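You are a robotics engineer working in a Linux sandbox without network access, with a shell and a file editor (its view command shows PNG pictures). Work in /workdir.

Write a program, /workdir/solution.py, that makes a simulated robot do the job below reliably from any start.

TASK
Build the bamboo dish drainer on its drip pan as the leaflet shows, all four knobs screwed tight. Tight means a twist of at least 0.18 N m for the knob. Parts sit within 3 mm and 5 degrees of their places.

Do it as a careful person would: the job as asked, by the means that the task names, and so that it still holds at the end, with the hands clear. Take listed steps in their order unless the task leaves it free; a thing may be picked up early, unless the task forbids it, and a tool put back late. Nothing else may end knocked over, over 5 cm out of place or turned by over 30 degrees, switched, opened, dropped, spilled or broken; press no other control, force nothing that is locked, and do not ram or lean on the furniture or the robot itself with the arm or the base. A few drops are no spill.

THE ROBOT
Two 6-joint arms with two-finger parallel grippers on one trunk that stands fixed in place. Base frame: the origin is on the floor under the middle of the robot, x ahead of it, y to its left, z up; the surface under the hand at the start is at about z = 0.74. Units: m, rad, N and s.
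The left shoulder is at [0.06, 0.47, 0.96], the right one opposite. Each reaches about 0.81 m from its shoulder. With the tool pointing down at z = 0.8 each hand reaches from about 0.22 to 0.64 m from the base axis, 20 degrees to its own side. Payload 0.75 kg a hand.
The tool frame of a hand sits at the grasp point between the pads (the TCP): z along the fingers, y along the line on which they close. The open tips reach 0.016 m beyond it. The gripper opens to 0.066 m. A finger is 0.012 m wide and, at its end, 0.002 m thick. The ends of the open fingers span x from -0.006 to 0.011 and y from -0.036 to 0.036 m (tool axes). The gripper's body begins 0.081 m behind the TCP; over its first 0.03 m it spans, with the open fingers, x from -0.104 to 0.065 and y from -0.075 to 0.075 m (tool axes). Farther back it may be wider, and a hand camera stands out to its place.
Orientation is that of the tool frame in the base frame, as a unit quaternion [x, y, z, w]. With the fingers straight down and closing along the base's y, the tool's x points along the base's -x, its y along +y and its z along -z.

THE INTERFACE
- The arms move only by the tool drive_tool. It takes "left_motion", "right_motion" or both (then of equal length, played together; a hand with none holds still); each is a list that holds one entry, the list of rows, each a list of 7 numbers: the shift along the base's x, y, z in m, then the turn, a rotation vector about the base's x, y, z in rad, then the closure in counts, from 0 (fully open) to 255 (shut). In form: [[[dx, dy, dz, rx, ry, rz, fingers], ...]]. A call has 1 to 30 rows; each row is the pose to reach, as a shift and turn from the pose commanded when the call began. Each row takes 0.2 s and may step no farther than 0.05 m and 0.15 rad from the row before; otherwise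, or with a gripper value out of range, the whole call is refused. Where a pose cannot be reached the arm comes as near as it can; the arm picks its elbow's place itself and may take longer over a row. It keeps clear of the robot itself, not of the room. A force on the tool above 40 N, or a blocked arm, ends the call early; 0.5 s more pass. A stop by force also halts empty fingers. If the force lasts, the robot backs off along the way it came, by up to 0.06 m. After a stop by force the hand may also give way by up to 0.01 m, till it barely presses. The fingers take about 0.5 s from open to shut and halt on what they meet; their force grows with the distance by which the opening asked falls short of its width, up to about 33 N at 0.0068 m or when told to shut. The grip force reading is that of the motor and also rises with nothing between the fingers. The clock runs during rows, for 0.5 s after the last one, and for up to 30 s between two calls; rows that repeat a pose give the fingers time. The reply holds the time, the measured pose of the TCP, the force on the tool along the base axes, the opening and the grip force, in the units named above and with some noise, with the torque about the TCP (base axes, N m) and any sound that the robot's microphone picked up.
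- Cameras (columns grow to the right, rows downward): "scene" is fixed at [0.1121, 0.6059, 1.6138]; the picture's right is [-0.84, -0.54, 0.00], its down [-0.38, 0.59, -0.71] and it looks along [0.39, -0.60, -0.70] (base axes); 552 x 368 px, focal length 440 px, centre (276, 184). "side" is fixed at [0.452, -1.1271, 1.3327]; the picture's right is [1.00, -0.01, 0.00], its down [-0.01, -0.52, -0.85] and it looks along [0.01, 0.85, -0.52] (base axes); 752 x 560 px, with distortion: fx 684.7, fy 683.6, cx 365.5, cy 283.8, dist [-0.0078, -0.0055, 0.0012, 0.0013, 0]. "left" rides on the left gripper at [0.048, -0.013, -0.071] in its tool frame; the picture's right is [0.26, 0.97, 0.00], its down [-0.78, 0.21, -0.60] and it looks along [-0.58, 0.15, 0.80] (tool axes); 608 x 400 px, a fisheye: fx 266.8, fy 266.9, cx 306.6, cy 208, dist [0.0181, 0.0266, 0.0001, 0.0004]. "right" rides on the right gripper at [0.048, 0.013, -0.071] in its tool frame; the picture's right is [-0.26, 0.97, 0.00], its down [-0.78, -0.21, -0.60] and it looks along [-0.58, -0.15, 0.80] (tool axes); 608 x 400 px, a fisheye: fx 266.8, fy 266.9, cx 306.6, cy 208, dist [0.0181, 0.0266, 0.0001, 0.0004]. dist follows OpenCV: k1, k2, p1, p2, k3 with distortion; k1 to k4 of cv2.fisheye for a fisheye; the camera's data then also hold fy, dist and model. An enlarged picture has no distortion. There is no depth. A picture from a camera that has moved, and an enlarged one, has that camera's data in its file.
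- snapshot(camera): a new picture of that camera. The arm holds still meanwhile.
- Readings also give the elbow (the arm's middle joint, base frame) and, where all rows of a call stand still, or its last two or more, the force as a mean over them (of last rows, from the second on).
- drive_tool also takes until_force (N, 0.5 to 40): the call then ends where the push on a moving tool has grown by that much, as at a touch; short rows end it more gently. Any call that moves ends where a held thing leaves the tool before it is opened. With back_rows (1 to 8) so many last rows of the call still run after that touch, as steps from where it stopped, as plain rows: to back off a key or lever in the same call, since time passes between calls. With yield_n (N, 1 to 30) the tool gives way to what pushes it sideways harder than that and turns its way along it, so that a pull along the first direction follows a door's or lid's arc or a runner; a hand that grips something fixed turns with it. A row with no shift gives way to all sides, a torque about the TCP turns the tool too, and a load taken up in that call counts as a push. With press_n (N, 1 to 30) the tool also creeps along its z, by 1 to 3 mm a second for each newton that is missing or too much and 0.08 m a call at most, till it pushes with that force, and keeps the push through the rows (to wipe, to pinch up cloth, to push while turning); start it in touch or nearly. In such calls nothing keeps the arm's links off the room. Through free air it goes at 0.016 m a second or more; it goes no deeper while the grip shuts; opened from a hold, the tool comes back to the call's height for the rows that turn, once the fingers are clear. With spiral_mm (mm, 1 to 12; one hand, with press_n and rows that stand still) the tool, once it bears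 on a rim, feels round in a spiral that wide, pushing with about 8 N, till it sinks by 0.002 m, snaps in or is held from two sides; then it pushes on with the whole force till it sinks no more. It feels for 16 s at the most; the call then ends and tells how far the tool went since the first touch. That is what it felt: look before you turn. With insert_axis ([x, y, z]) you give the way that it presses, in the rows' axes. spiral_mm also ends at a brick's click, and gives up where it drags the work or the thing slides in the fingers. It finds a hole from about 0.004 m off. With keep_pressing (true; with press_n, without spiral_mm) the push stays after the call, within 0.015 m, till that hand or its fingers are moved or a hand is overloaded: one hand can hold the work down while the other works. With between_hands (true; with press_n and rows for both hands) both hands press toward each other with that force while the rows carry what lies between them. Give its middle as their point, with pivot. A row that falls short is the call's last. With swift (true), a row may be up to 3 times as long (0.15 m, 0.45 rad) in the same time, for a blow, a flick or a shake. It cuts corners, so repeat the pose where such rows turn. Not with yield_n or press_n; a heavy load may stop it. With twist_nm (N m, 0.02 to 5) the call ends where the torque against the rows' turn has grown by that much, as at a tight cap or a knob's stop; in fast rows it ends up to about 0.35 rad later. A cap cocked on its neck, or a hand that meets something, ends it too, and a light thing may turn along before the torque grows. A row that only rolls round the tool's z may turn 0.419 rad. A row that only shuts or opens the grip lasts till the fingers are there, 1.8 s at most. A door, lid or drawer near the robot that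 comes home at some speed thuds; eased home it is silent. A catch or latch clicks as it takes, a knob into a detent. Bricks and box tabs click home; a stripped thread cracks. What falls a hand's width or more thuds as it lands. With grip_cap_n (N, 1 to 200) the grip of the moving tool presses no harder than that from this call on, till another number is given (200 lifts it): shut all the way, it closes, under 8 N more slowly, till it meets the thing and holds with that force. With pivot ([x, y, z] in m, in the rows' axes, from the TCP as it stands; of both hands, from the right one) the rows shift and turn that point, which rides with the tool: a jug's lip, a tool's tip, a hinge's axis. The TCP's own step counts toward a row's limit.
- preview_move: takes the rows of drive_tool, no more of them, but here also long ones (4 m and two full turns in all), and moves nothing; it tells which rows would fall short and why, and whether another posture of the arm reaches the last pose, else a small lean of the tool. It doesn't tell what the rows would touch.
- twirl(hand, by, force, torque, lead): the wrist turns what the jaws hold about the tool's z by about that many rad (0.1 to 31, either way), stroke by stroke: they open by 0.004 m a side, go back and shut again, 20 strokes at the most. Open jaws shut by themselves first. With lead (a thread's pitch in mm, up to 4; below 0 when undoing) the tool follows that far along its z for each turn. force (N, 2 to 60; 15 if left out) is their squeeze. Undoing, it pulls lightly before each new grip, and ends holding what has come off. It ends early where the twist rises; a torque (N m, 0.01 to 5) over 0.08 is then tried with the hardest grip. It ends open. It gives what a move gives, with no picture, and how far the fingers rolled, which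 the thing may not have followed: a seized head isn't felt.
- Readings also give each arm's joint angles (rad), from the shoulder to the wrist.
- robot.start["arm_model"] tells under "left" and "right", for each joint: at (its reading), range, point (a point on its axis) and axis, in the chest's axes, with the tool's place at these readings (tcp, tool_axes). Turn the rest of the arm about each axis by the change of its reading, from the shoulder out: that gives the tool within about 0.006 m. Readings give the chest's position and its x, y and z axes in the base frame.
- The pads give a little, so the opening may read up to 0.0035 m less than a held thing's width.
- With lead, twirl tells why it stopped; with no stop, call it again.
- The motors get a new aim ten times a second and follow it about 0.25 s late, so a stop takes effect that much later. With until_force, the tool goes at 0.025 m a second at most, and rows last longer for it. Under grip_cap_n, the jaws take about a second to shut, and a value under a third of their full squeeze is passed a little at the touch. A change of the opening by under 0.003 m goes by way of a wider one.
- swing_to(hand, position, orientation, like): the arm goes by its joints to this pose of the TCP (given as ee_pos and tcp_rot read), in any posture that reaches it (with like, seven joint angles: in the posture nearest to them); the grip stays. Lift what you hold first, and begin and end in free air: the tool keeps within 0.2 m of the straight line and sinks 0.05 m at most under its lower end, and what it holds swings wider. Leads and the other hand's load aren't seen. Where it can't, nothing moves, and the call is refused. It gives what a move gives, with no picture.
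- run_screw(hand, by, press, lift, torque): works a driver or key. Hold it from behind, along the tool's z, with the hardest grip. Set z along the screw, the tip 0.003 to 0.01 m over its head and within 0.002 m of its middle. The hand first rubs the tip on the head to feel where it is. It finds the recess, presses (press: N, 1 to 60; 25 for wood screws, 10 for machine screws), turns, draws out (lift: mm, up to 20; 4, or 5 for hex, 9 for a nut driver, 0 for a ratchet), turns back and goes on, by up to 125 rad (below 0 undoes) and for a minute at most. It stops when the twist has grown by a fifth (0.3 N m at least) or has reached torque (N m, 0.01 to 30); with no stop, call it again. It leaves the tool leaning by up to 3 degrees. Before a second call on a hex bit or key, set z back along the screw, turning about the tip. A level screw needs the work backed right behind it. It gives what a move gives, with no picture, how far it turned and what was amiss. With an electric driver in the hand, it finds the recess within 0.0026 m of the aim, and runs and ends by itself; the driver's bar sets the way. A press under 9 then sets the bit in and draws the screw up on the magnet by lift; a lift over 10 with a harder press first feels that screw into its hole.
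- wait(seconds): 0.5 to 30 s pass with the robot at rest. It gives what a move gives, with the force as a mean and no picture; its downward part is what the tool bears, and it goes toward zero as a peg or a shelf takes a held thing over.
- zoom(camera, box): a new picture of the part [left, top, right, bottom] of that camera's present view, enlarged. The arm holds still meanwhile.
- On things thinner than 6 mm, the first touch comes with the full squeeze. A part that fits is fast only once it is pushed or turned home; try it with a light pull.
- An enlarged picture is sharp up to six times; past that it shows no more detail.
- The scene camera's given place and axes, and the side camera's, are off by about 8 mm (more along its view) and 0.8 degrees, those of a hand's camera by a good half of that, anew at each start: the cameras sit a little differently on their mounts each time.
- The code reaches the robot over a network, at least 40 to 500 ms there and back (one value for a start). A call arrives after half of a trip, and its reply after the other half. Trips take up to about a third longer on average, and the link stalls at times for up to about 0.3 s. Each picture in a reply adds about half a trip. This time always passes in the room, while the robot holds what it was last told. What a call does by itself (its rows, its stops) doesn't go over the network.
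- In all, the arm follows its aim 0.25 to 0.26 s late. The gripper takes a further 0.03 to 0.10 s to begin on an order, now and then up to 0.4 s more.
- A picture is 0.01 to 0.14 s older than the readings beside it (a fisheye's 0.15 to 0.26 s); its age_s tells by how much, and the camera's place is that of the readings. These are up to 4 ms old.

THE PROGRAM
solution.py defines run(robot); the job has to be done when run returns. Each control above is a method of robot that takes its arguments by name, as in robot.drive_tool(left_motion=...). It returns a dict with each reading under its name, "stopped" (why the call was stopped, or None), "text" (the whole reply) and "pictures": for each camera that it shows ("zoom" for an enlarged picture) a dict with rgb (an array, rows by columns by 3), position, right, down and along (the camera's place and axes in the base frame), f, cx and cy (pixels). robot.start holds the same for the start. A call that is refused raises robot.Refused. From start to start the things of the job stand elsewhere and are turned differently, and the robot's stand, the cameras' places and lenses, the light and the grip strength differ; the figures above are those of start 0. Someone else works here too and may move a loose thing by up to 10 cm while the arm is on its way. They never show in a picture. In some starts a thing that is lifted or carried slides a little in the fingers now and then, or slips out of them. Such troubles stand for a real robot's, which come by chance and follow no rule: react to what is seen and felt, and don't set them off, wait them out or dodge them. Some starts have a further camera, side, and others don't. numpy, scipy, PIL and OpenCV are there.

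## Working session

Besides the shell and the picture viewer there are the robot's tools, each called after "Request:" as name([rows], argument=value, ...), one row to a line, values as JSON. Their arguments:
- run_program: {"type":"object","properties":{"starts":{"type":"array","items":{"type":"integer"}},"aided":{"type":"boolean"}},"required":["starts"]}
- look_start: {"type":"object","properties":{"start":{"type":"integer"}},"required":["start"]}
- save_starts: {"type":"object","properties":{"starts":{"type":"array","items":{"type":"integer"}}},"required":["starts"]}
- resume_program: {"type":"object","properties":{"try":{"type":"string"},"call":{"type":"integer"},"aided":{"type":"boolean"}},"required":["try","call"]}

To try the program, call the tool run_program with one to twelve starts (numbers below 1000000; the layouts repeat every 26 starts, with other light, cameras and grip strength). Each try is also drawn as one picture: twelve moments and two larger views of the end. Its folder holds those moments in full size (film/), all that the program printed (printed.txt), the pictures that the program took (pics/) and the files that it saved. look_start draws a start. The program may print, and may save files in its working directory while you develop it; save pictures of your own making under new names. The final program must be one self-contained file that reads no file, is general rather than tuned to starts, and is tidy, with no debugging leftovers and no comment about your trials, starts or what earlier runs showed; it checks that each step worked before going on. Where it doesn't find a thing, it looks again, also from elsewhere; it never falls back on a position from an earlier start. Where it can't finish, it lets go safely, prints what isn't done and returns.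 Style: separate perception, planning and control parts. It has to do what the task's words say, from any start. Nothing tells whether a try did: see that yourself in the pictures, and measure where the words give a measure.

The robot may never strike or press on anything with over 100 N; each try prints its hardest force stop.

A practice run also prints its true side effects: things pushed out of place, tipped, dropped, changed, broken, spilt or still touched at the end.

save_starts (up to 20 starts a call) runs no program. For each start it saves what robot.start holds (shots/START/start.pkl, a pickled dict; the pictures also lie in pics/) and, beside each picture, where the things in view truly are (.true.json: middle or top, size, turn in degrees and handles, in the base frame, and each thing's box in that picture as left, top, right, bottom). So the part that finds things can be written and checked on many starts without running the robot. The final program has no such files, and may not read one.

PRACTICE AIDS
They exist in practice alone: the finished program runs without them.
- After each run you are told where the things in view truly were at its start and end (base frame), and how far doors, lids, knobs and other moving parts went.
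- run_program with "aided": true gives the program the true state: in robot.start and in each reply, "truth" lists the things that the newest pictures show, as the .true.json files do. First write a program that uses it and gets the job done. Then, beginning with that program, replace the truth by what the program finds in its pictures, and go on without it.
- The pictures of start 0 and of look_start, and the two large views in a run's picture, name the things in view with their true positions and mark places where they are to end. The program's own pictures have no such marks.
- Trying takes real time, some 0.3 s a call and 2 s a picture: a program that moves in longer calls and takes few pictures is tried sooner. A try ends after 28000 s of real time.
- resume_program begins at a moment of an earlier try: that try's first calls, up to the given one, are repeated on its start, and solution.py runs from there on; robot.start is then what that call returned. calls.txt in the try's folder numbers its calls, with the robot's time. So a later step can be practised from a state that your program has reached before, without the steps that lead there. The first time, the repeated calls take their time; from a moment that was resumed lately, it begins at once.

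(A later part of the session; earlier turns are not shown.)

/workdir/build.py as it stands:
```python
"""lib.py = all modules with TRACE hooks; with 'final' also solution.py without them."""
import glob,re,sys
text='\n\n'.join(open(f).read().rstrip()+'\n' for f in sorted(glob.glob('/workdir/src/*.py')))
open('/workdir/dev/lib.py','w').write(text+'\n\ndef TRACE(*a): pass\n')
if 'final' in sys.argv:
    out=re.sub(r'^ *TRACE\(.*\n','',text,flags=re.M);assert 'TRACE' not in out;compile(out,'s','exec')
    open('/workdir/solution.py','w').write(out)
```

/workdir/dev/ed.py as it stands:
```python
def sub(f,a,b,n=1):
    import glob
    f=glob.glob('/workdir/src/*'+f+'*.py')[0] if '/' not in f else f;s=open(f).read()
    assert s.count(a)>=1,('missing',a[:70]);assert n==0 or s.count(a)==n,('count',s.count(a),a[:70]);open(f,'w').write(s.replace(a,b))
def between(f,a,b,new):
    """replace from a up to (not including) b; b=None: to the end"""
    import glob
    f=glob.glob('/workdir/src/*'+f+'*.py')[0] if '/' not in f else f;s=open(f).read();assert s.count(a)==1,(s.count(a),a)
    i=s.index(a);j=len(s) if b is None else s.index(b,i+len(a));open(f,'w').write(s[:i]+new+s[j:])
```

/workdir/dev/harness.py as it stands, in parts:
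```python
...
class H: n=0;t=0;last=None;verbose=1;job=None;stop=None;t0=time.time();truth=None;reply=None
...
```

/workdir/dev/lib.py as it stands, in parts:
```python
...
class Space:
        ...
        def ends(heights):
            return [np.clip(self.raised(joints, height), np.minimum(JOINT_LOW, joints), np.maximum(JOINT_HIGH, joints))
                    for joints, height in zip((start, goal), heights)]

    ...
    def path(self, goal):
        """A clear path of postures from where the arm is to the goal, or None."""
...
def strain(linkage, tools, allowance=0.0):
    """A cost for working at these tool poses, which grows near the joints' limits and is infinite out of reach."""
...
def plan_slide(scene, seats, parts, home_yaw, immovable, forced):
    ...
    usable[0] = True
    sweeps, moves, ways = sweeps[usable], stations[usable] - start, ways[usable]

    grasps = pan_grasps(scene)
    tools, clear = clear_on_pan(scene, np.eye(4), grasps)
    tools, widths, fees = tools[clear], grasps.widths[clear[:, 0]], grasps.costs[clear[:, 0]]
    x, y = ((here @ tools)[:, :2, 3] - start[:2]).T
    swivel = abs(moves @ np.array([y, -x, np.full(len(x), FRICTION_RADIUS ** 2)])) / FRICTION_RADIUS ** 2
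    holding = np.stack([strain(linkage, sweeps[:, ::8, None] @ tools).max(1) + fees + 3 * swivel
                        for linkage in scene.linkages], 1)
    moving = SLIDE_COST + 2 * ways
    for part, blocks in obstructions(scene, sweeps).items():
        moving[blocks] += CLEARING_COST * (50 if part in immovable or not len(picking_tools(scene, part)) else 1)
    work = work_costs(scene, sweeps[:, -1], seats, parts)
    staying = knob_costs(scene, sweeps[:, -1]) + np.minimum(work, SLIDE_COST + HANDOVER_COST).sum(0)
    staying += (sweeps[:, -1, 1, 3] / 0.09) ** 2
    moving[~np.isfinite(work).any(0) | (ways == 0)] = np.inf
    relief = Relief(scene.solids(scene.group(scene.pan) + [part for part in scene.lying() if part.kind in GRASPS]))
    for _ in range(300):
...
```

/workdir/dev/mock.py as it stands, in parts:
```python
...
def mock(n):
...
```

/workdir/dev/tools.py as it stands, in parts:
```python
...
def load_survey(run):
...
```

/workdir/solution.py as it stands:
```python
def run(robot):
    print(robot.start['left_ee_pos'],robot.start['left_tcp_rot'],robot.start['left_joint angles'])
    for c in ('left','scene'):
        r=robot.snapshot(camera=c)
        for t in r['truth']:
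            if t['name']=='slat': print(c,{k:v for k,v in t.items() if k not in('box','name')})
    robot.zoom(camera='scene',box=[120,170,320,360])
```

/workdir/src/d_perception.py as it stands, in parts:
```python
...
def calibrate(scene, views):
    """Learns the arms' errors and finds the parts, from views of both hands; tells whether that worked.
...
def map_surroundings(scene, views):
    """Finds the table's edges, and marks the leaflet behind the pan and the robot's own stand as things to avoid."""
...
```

```bash
cd /workdir && sed -n 560,960p src/d_perception.py
```

```text
# ======================================================================================
# Perception: the first map of the table
# ======================================================================================

class Chart:
    """What the views show just above the table, as seen from above: a share for each material."""

    CELL = 0.002
    LOW, HIGH = np.array([0.0, -1.1]), np.array([1.1, 0.9])
    SHAPE = tuple(((HIGH - LOW) / CELL).round().astype(int).tolist())

    def __init__(self, views, masked=(), height=0.008):
        xs, ys = (np.float32(low + self.CELL * np.arange(count)) for low, count in zip(self.LOW, self.SHAPE))
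        sums = np.zeros((len(xs) * len(ys), len(MATERIALS)), np.float32)
        for view in views:
            camera = view.pose()
            lens = np.array([[view.focal, 0, view.centre[0]], [0, view.focal, view.centre[1]], Z])
            corner = np.r_[self.LOW, TABLE + height] - camera[:3, 3]
            warp = lens @ camera[:3, :3].T @ np.stack([Y * self.CELL, X * self.CELL, corner], 1)
            colours, free = (cv2.warpPerspective(image, warp, self.SHAPE[::-1], flags=cv2.WARP_INVERSE_MAP | 1)
                             for image in (view.colours, self.unmasked(view, camera, [*masked, *view.robot_solids()])))
            dx, dy = xs[:, None] - camera[0, 3], ys - camera[1, 3]
            steep = corner[2] ** 2 / (dx ** 2 + dy ** 2 + corner[2] ** 2)
            ahead = dx * camera[0, 2] + dy * camera[1, 2] + corner[2] * camera[2, 2] > 0
            cells = np.flatnonzero((free > 0) & ahead & (steep > 0.25))
            fits = likeness(colours.reshape(-1, 3)[cells]) ** 3 + 1e-30
            fits[:, MATERIALS.index("hole")] = 0
            fits *= (steep.ravel()[cells] ** 2 / fits.sum(1))[:, None]
            fits[:, ROBOT] = 0
            sums[cells] += fits
        self.seen = sums.sum(1) > 0.04
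        self.shares = sums / np.maximum(sums.sum(1), 0.04)[:, None]

    @classmethod
    def cells(cls, points):
        """The rows and the columns under these points."""
        return tuple(np.clip(((points[..., k] - cls.LOW[k]) / cls.CELL + 0.5).astype(int), 0, cls.SHAPE[k] - 1)
                     for k in (0, 1))

    @classmethod
    def cells_under(cls, corners):
        """The rows and the columns under the convex hull of these points."""
        rows, columns = cls.cells(corners)
        mask = np.zeros((np.ptp(rows) + 1, np.ptp(columns) + 1), np.uint8)
        cv2.fillConvexPoly(mask, cv2.convexHull(np.int32(np.c_[columns - columns.min(), rows - rows.min()])), 1)
        return tuple(np.nonzero(mask) + np.array([[rows.min()], [columns.min()]]))

    @staticmethod
    def unmasked(view, camera, masked):
        free = np.ones(view.size[::-1], np.uint8)
        for solid, frame in masked:
            points = np.linspace(solid.edges[:, 0], solid.edges[:, 1], 12 if solid.material == "robot" else 2)
            pixels, depth = view.project(transform(frame, points), camera)
            if (depth > 0.01).sum() > 2:
                cv2.fillConvexPoly(free, cv2.convexHull(pixels[depth > 0.01].round().astype(np.int32)), 0)
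        return cv2.erode(free, np.ones((3, 3)))

    def layer(self, materials, unseen):
        shares = self.shares[:, [MATERIALS.index(material) for material in materials]].sum(1)
        return np.where(self.seen, shares, np.float32(unseen)).reshape(self.SHAPE)

    @classmethod
    def stencil(cls, kind, rest):
        """Cells, from a lying part's middle, that it covers and that lie just around it."""
        mask = np.zeros((200, 200), np.uint8)
        for solid in kind.solids:
            cells = transform(rest, solid.corners)[:, 1::-1] / cls.CELL + 100
            cv2.fillConvexPoly(mask, cv2.convexHull(cells.round().astype(np.int32)), 1)
        inner = cv2.erode(mask, np.ones((3, 3))) > cv2.erode(mask, np.ones((15, 15)))
        ring = cv2.dilate(mask, np.ones((11, 11))) > cv2.dilate(mask, np.ones((7, 7)))
        cells = [np.argwhere(area) - 100 for area in (inner, ring)]
        return [np.random.default_rng(0).permutation(area)[:80] for area in cells]

    def candidates(self, kind, rest, materials, count, least):
        """The likeliest (score, pose) pairs of a part that lies in this rest."""
        layer = self.layer(materials, 0.3)
        inner, ring = self.stencil(kind, rest)
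        margin = int(length(ring).max()) + 3
        core = min(int((kind.high - kind.low)[:2].min() / self.CELL / 2), 25)
        seeds = np.argwhere(cv2.blur(layer, (core, core))[margin:-margin:2, margin:-margin:2] > 0.5) * 2 + margin
        if not len(seeds):
            return []
        yaws = np.linspace(0, 2 * np.pi, 2 * margin, endpoint=False)
        flat, stride = layer.ravel(), np.array([self.SHAPE[1], 1])
        turns = turn(Z, yaws)[:, :2, :2].transpose(0, 2, 1)
        inner, ring = ((cells @ turns).round().astype(int) @ stride for cells in (inner, ring))
        starts = seeds @ stride
        rough = sum(flat[starts[:, None] + inner[:, k]] - flat[starts[:, None] + ring[:, k]] for k in range(10))
        seed, yaw = np.unravel_index(np.argsort(-rough, axis=None)[:8000], rough.shape)
        scores = (flat[starts[seed, None] + inner[yaw]].mean(1) - flat[starts[seed, None] + ring[yaw]].mean(1))
        places = self.LOW + seeds[seed] * self.CELL
        extent = abs(transform(rest, kind.corners)[:, :2]).max(0) + 0.008
        found = []
        while len(found) < count and scores.max() > least:
            best = scores.argmax()
            frame = flat_pose(*places[best], yaws[yaw[best]])
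            found.append((scores[best], frame))
            scores[(abs((places - places[best]) @ frame[:2, :2]) < extent).all(1)] = 0
        return found


def rail_kind(frame, views):
    """Which of the two rails has its peg holes where the views are darker."""
    lightness = np.zeros(2)
    for view in views:
        for index, holes in enumerate((LONG_PEG_HOLES, SHORT_PEG_HOLES)):
            pixels, _ = view.project(transform(frame, [np.array([x, 0, RAIL_TOP]) * MM for x in holes]), view.pose())
            colours = sample(view.colours, pixels[None])[0]
            shown = view.contains(pixels) & (likeness(colours).argmax(1) != ROBOT)
            lightness[index] += (colours[shown, 0] - 65).sum()
    return RAILS[lightness.argmin()]


def try_pose(scene, part, frame, views):
    """How well the views bear out a part near this pose, and the pose that fits them best."""
    saved = scene.save()
    scene.put(part, None, frame, lying(0.004, 0.04))
    evidence = scene.fit(views, scene.group(part), (10, 4))
    frame = part.pose()
    plausible = evidence[part].confirms and (part.kind not in RAILS or rail_kind(frame, views) is part.kind)
    scene.restore(saved)
    return np.mean([item.share for item in evidence.values() if item.points >= 12]) if plausible else 0.0, frame


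def best_views(views, point, count):
    """The views that show a point from most nearly above."""
    rated = []
    for view in views:
        camera = view.pose()
        pixel, depth = view.project(point, camera)
        ray = (point - camera[:3, 3])[None]
        if depth > 0 and view.contains(pixel) and cast(view.robot_solids(), camera[:3, 3], ray)[0][0] > 1:
            rated.append((unit(ray)[0, 2], view))
    return [view for _, view in sorted(rated, key=lambda item: item[0])[:count]]


def find_parts(scene, views, parts, least=0.55):
    """Looks in the views for those of the parts whose place is unknown, and returns the ones found."""
    missing = [part for part in parts if part.local is None]
    if not missing:
        return []
    chart = Chart(views, scene.solids())
    leads = []
    for kind in dict.fromkeys(part.kind for part in missing):
        count = sum(part.kind is kind for part in missing) + 2
        materials = {"block": ("block", "bamboo"), "rail": ("rail", "knob", "block"), "knob": ("rail", "knob")}.get(
            kind.material, (kind.material,))
        rest = kind.rests[0]
        leads += [(score, kind, rest, frame) for score, frame in chart.candidates(kind, rest, materials, count, least)]
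    found = []
    for _, kind, rest, frame in sorted(leads, key=lambda lead: (lead[1] is KNOB, -lead[0])):
        part = next((part for part in missing if part.kind is kind and part.local is None), None)
        middle = transform(frame @ rest, kind.middle)
        if part is None or cast(scene.solids(), middle + Z, -Z[None])[0][0] < 1:
            continue
        witnesses = best_views(views, middle, 2)
        spins = (0, np.pi) if kind in (FRAME, BLOCK) else (np.pi * (frame[:3, 1] @ FAR_SIDE < 0),)
        trials = [try_pose(scene, part, frame @ turn(Z, spin) @ rest, witnesses) for spin in spins]
        score, frame = max(trials, key=lambda trial: trial[0])
        TRACE("lead", kind.name, _, middle, [trial[0] for trial in trials])
        if score > 0.6:
            scene.put(part, None, frame, lying(0.02, 0.1))
            found.append(part)
    return found and found + find_parts(scene, views, missing, least)


def map_alone(scene, views):
    """Learns one arm's errors from its own views; returns the kinds and places of what it saw.

    The views are taken in one by one, and again in another order if they end up at odds.
    """
    blank, trials = scene.save(), []
    for first in np.roll(range(len(views)), -1):
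        scene.restore(blank)
        for view in views[first:] + views[:first]:
            for part, evidence in scene.observe([view], reaches=(24, 10, 5)).items():
                if evidence.refutes and part.parent is None:
                    scene.lose(part)
            if find_parts(scene, [view], scene.parts):
                scene.observe([view], reaches=(10, 5))
        shares = [item.share for item in scene.fit(views, scene.lying(), (6,)).values()]
        trials.append((sum(shares) - len(shares) / 2, scene.save()))
        TRACE("alone", shares)
        if len(shares) > 7 and np.mean(shares) > 0.8:
            break
    scene.restore(max(trials, key=lambda trial: trial[0])[1])
    seen = [(part.kind, complex(*part.middle()[:2])) for part in scene.lying()]
    for part in scene.lying():
        scene.lose(part)
    return seen


def calibrate(scene, views):
    """Learns the arms' errors and finds the parts, from views of both hands; tells whether that worked.

    Each hand first makes a map of its own, since the two disagree by centimetres until their
    errors are known. The maps are laid over each other, then all views are fitted together.
    """
    first, second = (map_alone(scene, [view for view in views if view.linkage is linkage])
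                     for linkage in scene.linkages)
    pairs = np.array([(a, b) for kind, a in first for other, b in second if kind is other and abs(a - b) < 0.09])
    if len(pairs) < 3:
        return False
    gaps = pairs[:, 0] - pairs[:, 1]
    agree = abs(gaps - gaps[:, None]) < 0.012
    pairs = pairs[agree[agree.sum(1).argmax()]]
    means = pairs.mean(0)
    yaw = np.angle(((pairs[:, 0] - means[0]) * np.conj(pairs[:, 1] - means[1])).sum() + 1e-3)
    linkage = scene.linkages[1]
    shoulder = complex(*linkage.base()[:2, 3])
    move = means[0] + (shoulder - means[1]) * np.exp(1j * yaw) - shoulder
    linkage.errors[[0, 6, 7]] += yaw, move.real, move.imag
    find_parts(scene, views, scene.parts)
    scene.start_afresh()
    offset = np.zeros(len(scene.covariance))
    for linkage in scene.linkages:
        offset[linkage.slots] = linkage.errors
    evidence = scene.observe(views, reaches=(14, 8, 4), offset=offset)
    late = find_parts(scene, views, scene.parts)
    if late:
        evidence.update(scene.observe(views, late, reaches=(8, 4)))
    TRACE("calibrated", evidence)
    return len(evidence) > 10 and np.mean([item.share for item in evidence.values()]) > 0.7


def map_surroundings(scene, views):
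    """Finds the table's edges, and marks the leaflet behind the pan and the robot's own stand as things to avoid."""
    layer = Chart(views, height=0).layer(("table",), 0)
    rows, columns = Chart.cells(np.vstack([transform(part.pose(), part.kind.corners) for part in scene.located()]))
    row, _ = Chart.cells(scene.pan.middle())

    def run_of_table(profile, least):
        return np.argmax(np.r_[profile, 0] < least)

    near = rows.min() - run_of_table(layer[rows.min()::-1, columns.min():columns.max()].mean(1), 0.5)
    across = layer[near + 5:row + 30].mean(0)
    right = columns.min() - run_of_table(across[columns.min()::-1], 0.6)
    left = columns.max() + run_of_table(across[columns.max():], 0.75)
    far = transform(scene.pan.pose(), PAN.corners)[:, 0].max() + 0.01
    scene.table = Chart.LOW + np.array([(near, right), (rows.max(), left)]) * Chart.CELL
    leaflet = Solid(box((0, 300), (-300, 300), (0,)) + box((200, 300), (-300, 300), (330,)), "robot")
    stand = Solid(box((-100, 170), (-620, 620), (0, 100)), "robot")
    scene.fixtures = [(leaflet, shift([far, scene.pan.middle()[1], TABLE])), (stand, shift(TABLE * Z))]


# ======================================================================================
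# Perception: finding what was moved or dropped
# ======================================================================================

class Relief:
    """The height of the table and of what stands on it, with a narrow and with a wide margin."""

    def __init__(self, solids):
        heights = np.full(Chart.SHAPE, TABLE, np.float32)
        for solid, frame in solids:
            rows, columns = Chart.cells_under(transform(frame, solid.corners))
            normals = solid.planes[:, :3] @ frame[:3, :3].T
            roofs = np.c_[normals, solid.planes[:, 3] - normals @ frame[:3, 3]][normals[:, 2] > 0.2]
            places = Chart.LOW + np.c_[rows, columns] * Chart.CELL
            tops = (-(places @ roofs[:, :2].T + roofs[:, 3]) / roofs[:, 2]).min(1)
            heights[rows, columns] = np.maximum(heights[rows, columns], tops)
        self.layers = np.stack([cv2.dilate(heights, np.ones((3, 3))), cv2.dilate(heights, np.ones((11, 11))) + 0.006])

    def clearance(self, points, wide):
        """How high the lowest of the points is above the relief; wide tells which margin holds for each."""
        return (points[..., 2] - self.layers[(wide, *Chart.cells(points))]).min(-1)


class Clues:
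    """For each material, where a view shows more of it (+1) or less of it (-1) than of what is known to be there."""

    STEP = 4

    def __init__(self, view, scene):
        self.view, self.camera = view, view.pose()
        eye, shape = self.camera[:3, 3], tuple(view.size[::-1] // self.STEP)
        self.rays = rays = view.rays((np.indices(shape)[::-1].reshape(2, -1).T + 0.5) * self.STEP - 0.5, self.camera)
        depths, expected = cast(scene.solids() + scene.fixtures + view.robot_solids(), eye, rays)
        fits = likeness(cv2.resize(view.colours, shape[::-1], interpolation=cv2.INTER_AREA).reshape(-1, 3))
        known = np.maximum(fits[np.arange(len(fits)), expected], fits[:, 0])[:, None]
        ground = eye + rays * (TABLE - eye[2]) / np.minimum(rays[:, 2:], -1e-6)
        on_top = ((ground[:, :2] > scene.table[0]) & (ground[:, :2] < scene.table[1] + (0.1, 0))).all(1)
        telling = (on_top | np.isfinite(depths)) & (expected != ROBOT) & (fits.argmax(1) != ROBOT)
        gains = (fits - known) / (fits.max(1, keepdims=True) + 1e-3) * telling[:, None]
        self.gains = np.pad(gains.reshape(shape + (-1,)).astype(np.float32), ((0, 1), (0, 1), (0, 0)))
        self.depths = np.pad(depths.reshape(shape), (0, 1))

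    def support(self, points, materials, blur):
        """The mean gain at points of these materials, for each of a stack of point lists."""
        pixels, depths = self.view.project(points, self.camera)
        cells = np.where(self.view.contains(pixels)[..., None], (pixels + 0.5) // self.STEP, -1).astype(int)
        rows, columns = cells[..., 1], cells[..., 0]
        gains = cv2.GaussianBlur(self.gains, (0, 0), blur)[rows, columns, materials]
        return (gains * (depths < self.depths[rows, columns] + 0.008)).mean(-1)

    def cover(self, kind, frame):
        """The sum of the gains over all that would be seen of a part in this pose."""
        depths, _ = cast([(solid, frame) for solid in kind.solids], self.camera[:3, 3], self.rays)
        return self.gains[:-1, :-1, MATERIALS.index(kind.material)].ravel() @ (depths < self.depths[:-1, :-1].ravel())


def draped(relief, kind, rest, places):
    """The poses of a part that has come down at these level places, sloping so that its middle lies lowest."""
    points = transform(rest, kind.samples)
    lifts = relief.layers[(0, *Chart.cells(transform(places, points)))] - np.float32(TABLE)
    raised = np.flatnonzero(lifts.max(1) > 0.002)
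    steps = [0.7 * np.linspace(-1, 1, count) * abs(np.linspace(-1, 1, count)) if extent > 0.05 else [0]
             for extent, count in zip(np.ptp(points, axis=0), (17, 9 if kind is FRAME else 17))]
    slopes = np.array(list(itertools.product(*steps)))
    heights = np.array([(lifts[raised] - np.float32(points[:, :2] @ slope)).max(1) for slope in slopes])
    along, across = np.arctan(slopes[heights.argmin(0)]).T
    frames = places @ rest
    frames[raised] = places[raised] @ pose(rotation(np.c_[across, -along, 0 * along]), np.outer(heights.min(0), Z)) @ rest
    return frames


def elevation(kind, frame):
    """How much higher a part's middle is than if it lay on the table with the same side up."""
    rest = max(kind.rests, key=lambda each: abs(each[2, :3] @ frame[2, :3]))
    return transform(frame, kind.middle)[2] - transform(rest, kind.middle)[2] - TABLE


def freedom(kind, frame):
    """How far a guessed pose may be off: in the table's plane, or in all ways where the part rests on something else."""
    angle = 0.005 / length(kind.high - kind.middle)
    return np.repeat((0.004, angle), 3) if elevation(kind, frame) > 0.002 else lying(0.004, angle)


def leads(scene, part, rest, clues, place):
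    """The (support, pose, freedom) of the poses near a place that the clues speak for most."""
    kind, riders = part.kind, scene.group(part)[1:]
    pieces = [(kind, kind.samples)] + [(each.kind, transform(each.local, each.kind.samples[:12])) for each in riders]
    points = np.vstack([some for _, some in pieces])
    materials = np.concatenate([[MATERIALS.index(each.material)] * len(some) for each, some in pieces])

    def support(frames, blur, stride=1):
        return np.mean([clue.support(transform(frames, points[::stride]), materials[::stride], blur) for clue in clues], 0)

    is_bearer = kind in (PAN, BLOCK)
    yaw, span = (heading(part.last_pose), 2.4) if kind is PAN else (0, 2 * np.pi)
    places = flat_pose(*((scattered(30000) - 0.5) * (0.36, 0.36, span) + (*place, yaw)).T)
    frames = places @ rest if is_bearer else draped(Relief(scene.solids()), kind, rest, places)
    scores, chance, result = support(frames, 1.5, 2), np.random.default_rng(0), []
    while len(result) < 5 and scores.max() > 0.02:
        frame = frames[scores.argmax()]
        scores[abs(transform(frames, kind.bounds[::7]) - transform(frame, kind.bounds[::7])).max((1, 2)) < 0.03] = 0
        spread = freedom(kind, frame)
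        for size, blur in ((3, 1.5), (2, 1.2), (1, 0.8), (0.5, 0.6)):
            steps, about = chance.normal(0, size, (300, 6)) * spread, shift(transform(frame, kind.middle))
            steps[0] = 0
            trials = about @ pose(rotation(steps[:, 3:]), steps[:, :3]) @ inverse(about) @ frame
            gains = support(trials, blur)
            frame = trials[gains.argmax()]
        result.append((gains.max(), frame, spread))
    return result


def hunt(scene, views, place):
    """Looks near a place for one of the lost parts, in any pose that it can have come to rest in; returns it or None."""
    missing = list({part.kind: part for part in scene.missing()}.values())
    clues, best = [Clues(view, scene) for view in views], (0, None)
    for part in [part for part in missing if part.kind in (PAN, BLOCK)] or missing:
        for rest in part.kind.rests:
            for gain, frame, spread in sorted(leads(scene, part, rest, clues, place), key=lambda lead: -lead[0])[:3]:
                saved = scene.save()
                scene.put(part, None, frame, spread)
                evidence = pooled(scene.fit(views, scene.group(part), (14, 6, 4)).values())
                TRACE("hunt", part, gain, evidence)
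                is_plain = evidence.points >= 18 + 150 * length(part.kind.high - part.kind.low) and gain > 0.12
                if is_plain and evidence.share > 0.58 and evidence.share + gain > best[0]:
                    best = evidence.share + gain, part, part.pose(), spread
                scene.restore(saved)
    if best[1]:
        scene.put(best[1], None, *best[2:])
    return best[1]


def find_upper_side(scene, part, views):
    """A part may look alike from afar whichever side is up. Settles that from close views, by outline and by area."""
    kind, frame, saved, trials = part.kind, part.pose(), scene.save(), []
    part.local = None
    clues = [Clues(view, scene) for view in views]
    for roll in np.arange(4) * np.pi / 2:
        rolled = frame @ shift(kind.middle) @ turn(X, roll) @ shift(-kind.middle)
        drop = transform(rolled, kind.corners)[:, 2].min() - transform(frame, kind.corners)[:, 2].min()
        scene.put(part, None, shift(-drop * Z) @ rolled, freedom(kind, frame) / 2)
        evidence = scene.fit(views, [part], (40, 12, 6))[part]
        TRACE("side", part, evidence)
        trials.append((evidence.share, sum(clue.cover(kind, part.pose()) for clue in clues), part.pose()))
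        scene.restore(saved)
    most = max(1000, *(cover for _, cover, _ in trials))
    share, _, best = max(trials, key=lambda trial: trial[0] + 4 * trial[1] / most + 0.025 * trial[2][2, 2])
    if share > 0.5:
        scene.put(part, None, best, freedom(kind, frame) / 2)
```

```bash
cd /workdir/dev && cat > /tmp/m.py <<'E'
import sys; sys.path.insert(0,'/workdir/dev')
from mock import *
import tracemalloc,resource
print('base',resource.getrusage(0).ru_maxrss/1e3)
tracemalloc.start();PK={}
def wrapf(o,n):
    f=getattr(o,n)
    def g(*a,**k):
        tracemalloc.reset_peak();b=tracemalloc.get_traced_memory()[0];r=f(*a,**k);PK[n]=max(PK.get(n,0),round((tracemalloc.get_traced_memory()[1]-b)/1e6));return r
    setattr(o,n,g)
if sys.argv[1]=='m':
    for n in 'table_spots grasp_costs work_costs obstructions outlooks visible'.split(): wrapf(lib,n)
    wrapf(Space,'path');wrapf(Grasps,'leave_room')
    mock('6')
else:
    s,V=load_survey('/workdir/runs/'+sys.argv[2]);print('views',tracemalloc.get_traced_memory()[0]/1e6)
    wrapf(lib,'calibrate');wrapf(lib,'map_surroundings');lib.calibrate(s,V);lib.map_surroundings(s,V)
print(PK,resource.getrusage(0).ru_maxrss/1e3)
E
timeout 500 python3 /tmp/m.py m | cut -c1-300 & timeout 500 python3 /tmp/m.py c 033_start136 | tail -3| cut -c1-300; wait; grep -h END ../runs/033*/log.txt | cut -c1-200
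```

```text
[0] alone 13 0.8791
[0] calibrated 0.9272
{'calibrate': 89, 'map_surroundings': 60} 262.156
base 87.252
6 calls 479 pics 228 t 953 cpu 126 DONE  knob:R1/0>(0.40,-0.26,7) knob:L2/0>(0.38,0.26,80) knob:R0/0>(0.44,-0.29,34) thre:R2/0>(0.52,-0.47,-140) slat:L27/12>(0.57,0.28,179) slat:L2/24>(0.59,0.41,128) SLIDER52/12(0.42,-0.02,-89) end :R84/45 end :R17/90>(0.49,-0.70,-179) end :R85/45 slat:L2/12 slat:L2
{'outlooks': 53, 'grasp_costs': 43, 'obstructions': 18, 'work_costs': 35, 'table_spots': 31, 'path': 5, 'visible': 25, 'leave_room': 0} 590.6
[1047] END The drainer is built and its four knobs are tight. t 1810 real 2514 cpu 155 MB 824
[1154] END The drainer is built and its four knobs are tight. t 2196 real 2659 cpu 170 MB 724
[993] END The drainer is built and its four knobs are tight. t 1873 real 2378 cpu 122 MB 483
[1128] END The drainer is built and its four knobs are tight. t 1872 real 2532 cpu 128 MB 646
[997] END The drainer is built and its four knobs are tight. t 2112 real 2633 cpu 132 MB 619
[1160] END The drainer is built and its four knobs are tight. t 2022 real 2773 cpu 176 MB 896
[978] END The drainer is built and its four knobs are tight. t 2025 real 2483 cpu 131 MB 719
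```

```bash
cd /workdir/dev && cat > /tmp/m.py <<'E'
import sys; sys.path.insert(0,'/workdir/dev')
from mock import *
import tracemalloc,resource,gc
tracemalloc.start(3)
H.stop=lambda *a:H.n>200
mock('6')
print(tracemalloc.get_traced_memory(),resource.getrusage(0).ru_maxrss/1e3)
for s in tracemalloc.take_snapshot().statistics('traceback')[:5]: print(s.size/1e6,s.count,[str(f)[-30:] for f in s.traceback])
gc.collect();print(tracemalloc.get_traced_memory())
E
timeout 500 python3 /tmp/m.py | cut -c1-300; python3 -c "import scipy,numpy,sys;print(scipy.__version__,numpy.__version__,sys.version)"
```

```text
6 calls 202 pics 85 t 373 cpu 95 FAIL  knob:R1/0>(0.40,-0.26,7) knob:L2/0>(0.38,0.26,80) knob:R0/0>(0.44,-0.29,34) thre:R2/0>(0.52,-0.47,-140) slat:L27/12>(0.57,0.28,179) slat:L2/24>(0.59,0.41,128) SLIDER52/12(0.42,-0.02,-89) end :R84/45 end :R17/90>(0.49,-0.70,-179) end :R85/45 slat:L2/12 slat:L2/1
(4652941, 500517184) 595.104
3.356764 476 ['/tmp/m.py:6', '/workdir/dev/mock.py:29', '/workdir/dev/mock.py:13']
0.594224 5 ['/workdir/dev/lib.py:2715', '/workdir/dev/lib.py:2264', '/workdir/dev/lib.py:1475']
0.225904 3 ['/workdir/dev/lib.py:2715', '/workdir/dev/lib.py:2263', '/workdir/dev/lib.py:728']
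0.084224 1504 ['/numpy/_core/fromnumeric.py:57', 'es/numpy/_core/_methods.py:104', 's/numpy/_core/getlimits.py:705']
0.070752 2 ['/workdir/dev/lib.py:1554', 'b/python3.13/functools.py:1025', '/workdir/dev/lib.py:1544']
(4375855, 500517184)
1.16.1 2.3.5 3.13.15 (main, Aug  5 2026, 12:25:43) [GCC 15.3.0]
```

```bash
cd /workdir/dev && cat > /tmp/e.py <<'E'
import sys; sys.path.insert(0,'/workdir/dev')
from ed import *
sub('f_','''    holding = np.stack([strain(linkage, sweeps[:, ::8, None] @ tools).max(1) + fees + 3 * swivel
                        for linkage in scene.linkages], 1)
''','''    holding = np.array([[strain(linkage, ends[:, None] @ tools).max(0) for linkage in scene.linkages] for ends in sweeps[:, ::8]])
    holding += (fees + 3 * swivel)[:, None]
''')
E
python3 /tmp/e.py; cd ..; python3 build.py; cd dev; cat > /tmp/m.py <<'E'
import sys; sys.path.insert(0,'/workdir/dev')
from mock import *
import resource
mock(sys.argv[1]);print(resource.getrusage(0).ru_maxrss/1e3)
E
for n in 12 20 23 25; do echo $n; done | xargs -n1 -P2 timeout 250 python3 /tmp/m.py | cut -c1-900
```

```text
12 calls 494 pics 231 t 1055 cpu 58 DONE  slat:L2/12>(0.50,0.35,-10) thre:R2/0>(0.50,-0.55,-145) knob:R2/18>(0.54,-0.46,101) slat:R32/24>(0.43,-0.68,-133) slat:R32/24>(0.50,-0.71,29) knob:L2/18>(0.40,0.27,-116) SLIDER115/20(0.42,-0.05,-82) end :R85/45 end :R84/45 slat:R2/0 slat:R2/0 slat:L2/12 slat:L2/24 slat:L2/12>(0.52,0.21,-151) slat:L2/24 thre:R2/0 four:L32/24 knob:R1/0@r knob:L0/0@l knob:L0/0@l knob:L0/18>(0.33,-0.02,-146) knob:R2/0@r long:R2/15 long:R3/30 long:R3/30 long:R0/45 shor:R0/0 shor:R0/0 shor:R0/0
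182.288
20 calls 492 pics 231 t 1010 cpu 61 DONE  slat:L2/12>(0.48,0.27,-179) slat:L2/12>(0.49,0.36,-179) thre:R2/0>(0.43,-0.64,74) knob:R2/18>(0.36,-0.34,-155) slat:R2/24>(0.52,-0.71,-140) slat:L2/24>(0.53,0.40,-179) slat:L27/24>(0.61,0.18,150) SLIDER115/20(0.42,-0.00,-89) end :R85/45 end :R84/52 slat:R2/0 slat:L2/12 slat:L2/12 slat:L2/12 slat:L2/24 thre:R2/0 four:L28/24 knob:L0/0@l knob:R2/0@r knob:L1/0@l knob:L2/0>(0.33,0.01,93) knob:R2/0@r long:R3/15 long:R3/30 long:R3/30 long:R0/45 shor:R0/0 shor:R0/0 shor:R0/15
188.168
23 calls 459 pics 222 t 928 cpu 53 DONE  knob:R1/0>(0.54,-0.38,101) thre:R2/0>(0.48,-0.48,-83) slat:L2/12>(0.55,0.33,11) knob:R2/0>(0.58,-0.34,33) slat:L2/24>(0.47,0.42,-150) SLIDER72/24(0.42,-0.00,-90) end :R85/45 end :R84/52 slat:L2/0 slat:L2/12 slat:L2/12 slat:L2/12 slat:L2/24 thre:R2/0 four:L32/24 knob:R1/0@r knob:L0/0@l knob:L0/0@l knob:R2/0@r long:R2/15 long:R3/30 long:R3/30 long:R0/45 shor:R0/0 shor:R0/0 shor:R2/15
173.804
25 calls 504 pics 231 t 1088 cpu 69 DONE  slat:L2/12>(0.46,0.29,5) thre:R2/12>(0.45,-0.64,-106) slat:L2/12>(0.43,0.32,-178) slat:L2/12>(0.47,0.35,-179) slat:R2/12>(0.40,-0.69,74) slat:R2/24>(0.46,-0.78,-145) SLIDER115/0(0.36,-0.05,-88) end :R85/45 end :R85/52 slat:R2/0 slat:R2/0 slat:L2/12 slat:L2/12 slat:L2/12 thre:R2/12 four:L61/36 knob:L2/0@l knob:L2/0@l knob:L1/0>(0.28,0.02,139) knob:R0/0@r knob:L1/0>(0.28,0.01,-153) knob:R0/0@r long:R0/0 long:R3/15 long:R0/15 long:R3/30 shor:R0/0 shor:R0/0 shor:R0/0
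186.168
```

```bash
cd /workdir && python3 build.py final && python3 -m pyflakes solution.py 2>&1 | head; wc solution.py; grep -nE "open\(|pickle|TRACE|import " solution.py; rm -rf /tmp/src_036; cp -r src /tmp/src_036
```

```text
python3.13: No module named pyflakes
  2845  16074 141088 solution.py
7:import itertools
8:import time
9:from collections import Counter
10:from contextlib import suppress
11:from dataclasses import astuple, dataclass
12:from functools import cached_property
14:import cv2
15:import numpy as np
16:from scipy.spatial import ConvexHull
17:from scipy.spatial.distance import cdist
18:from scipy.spatial.transform import Rotation
```

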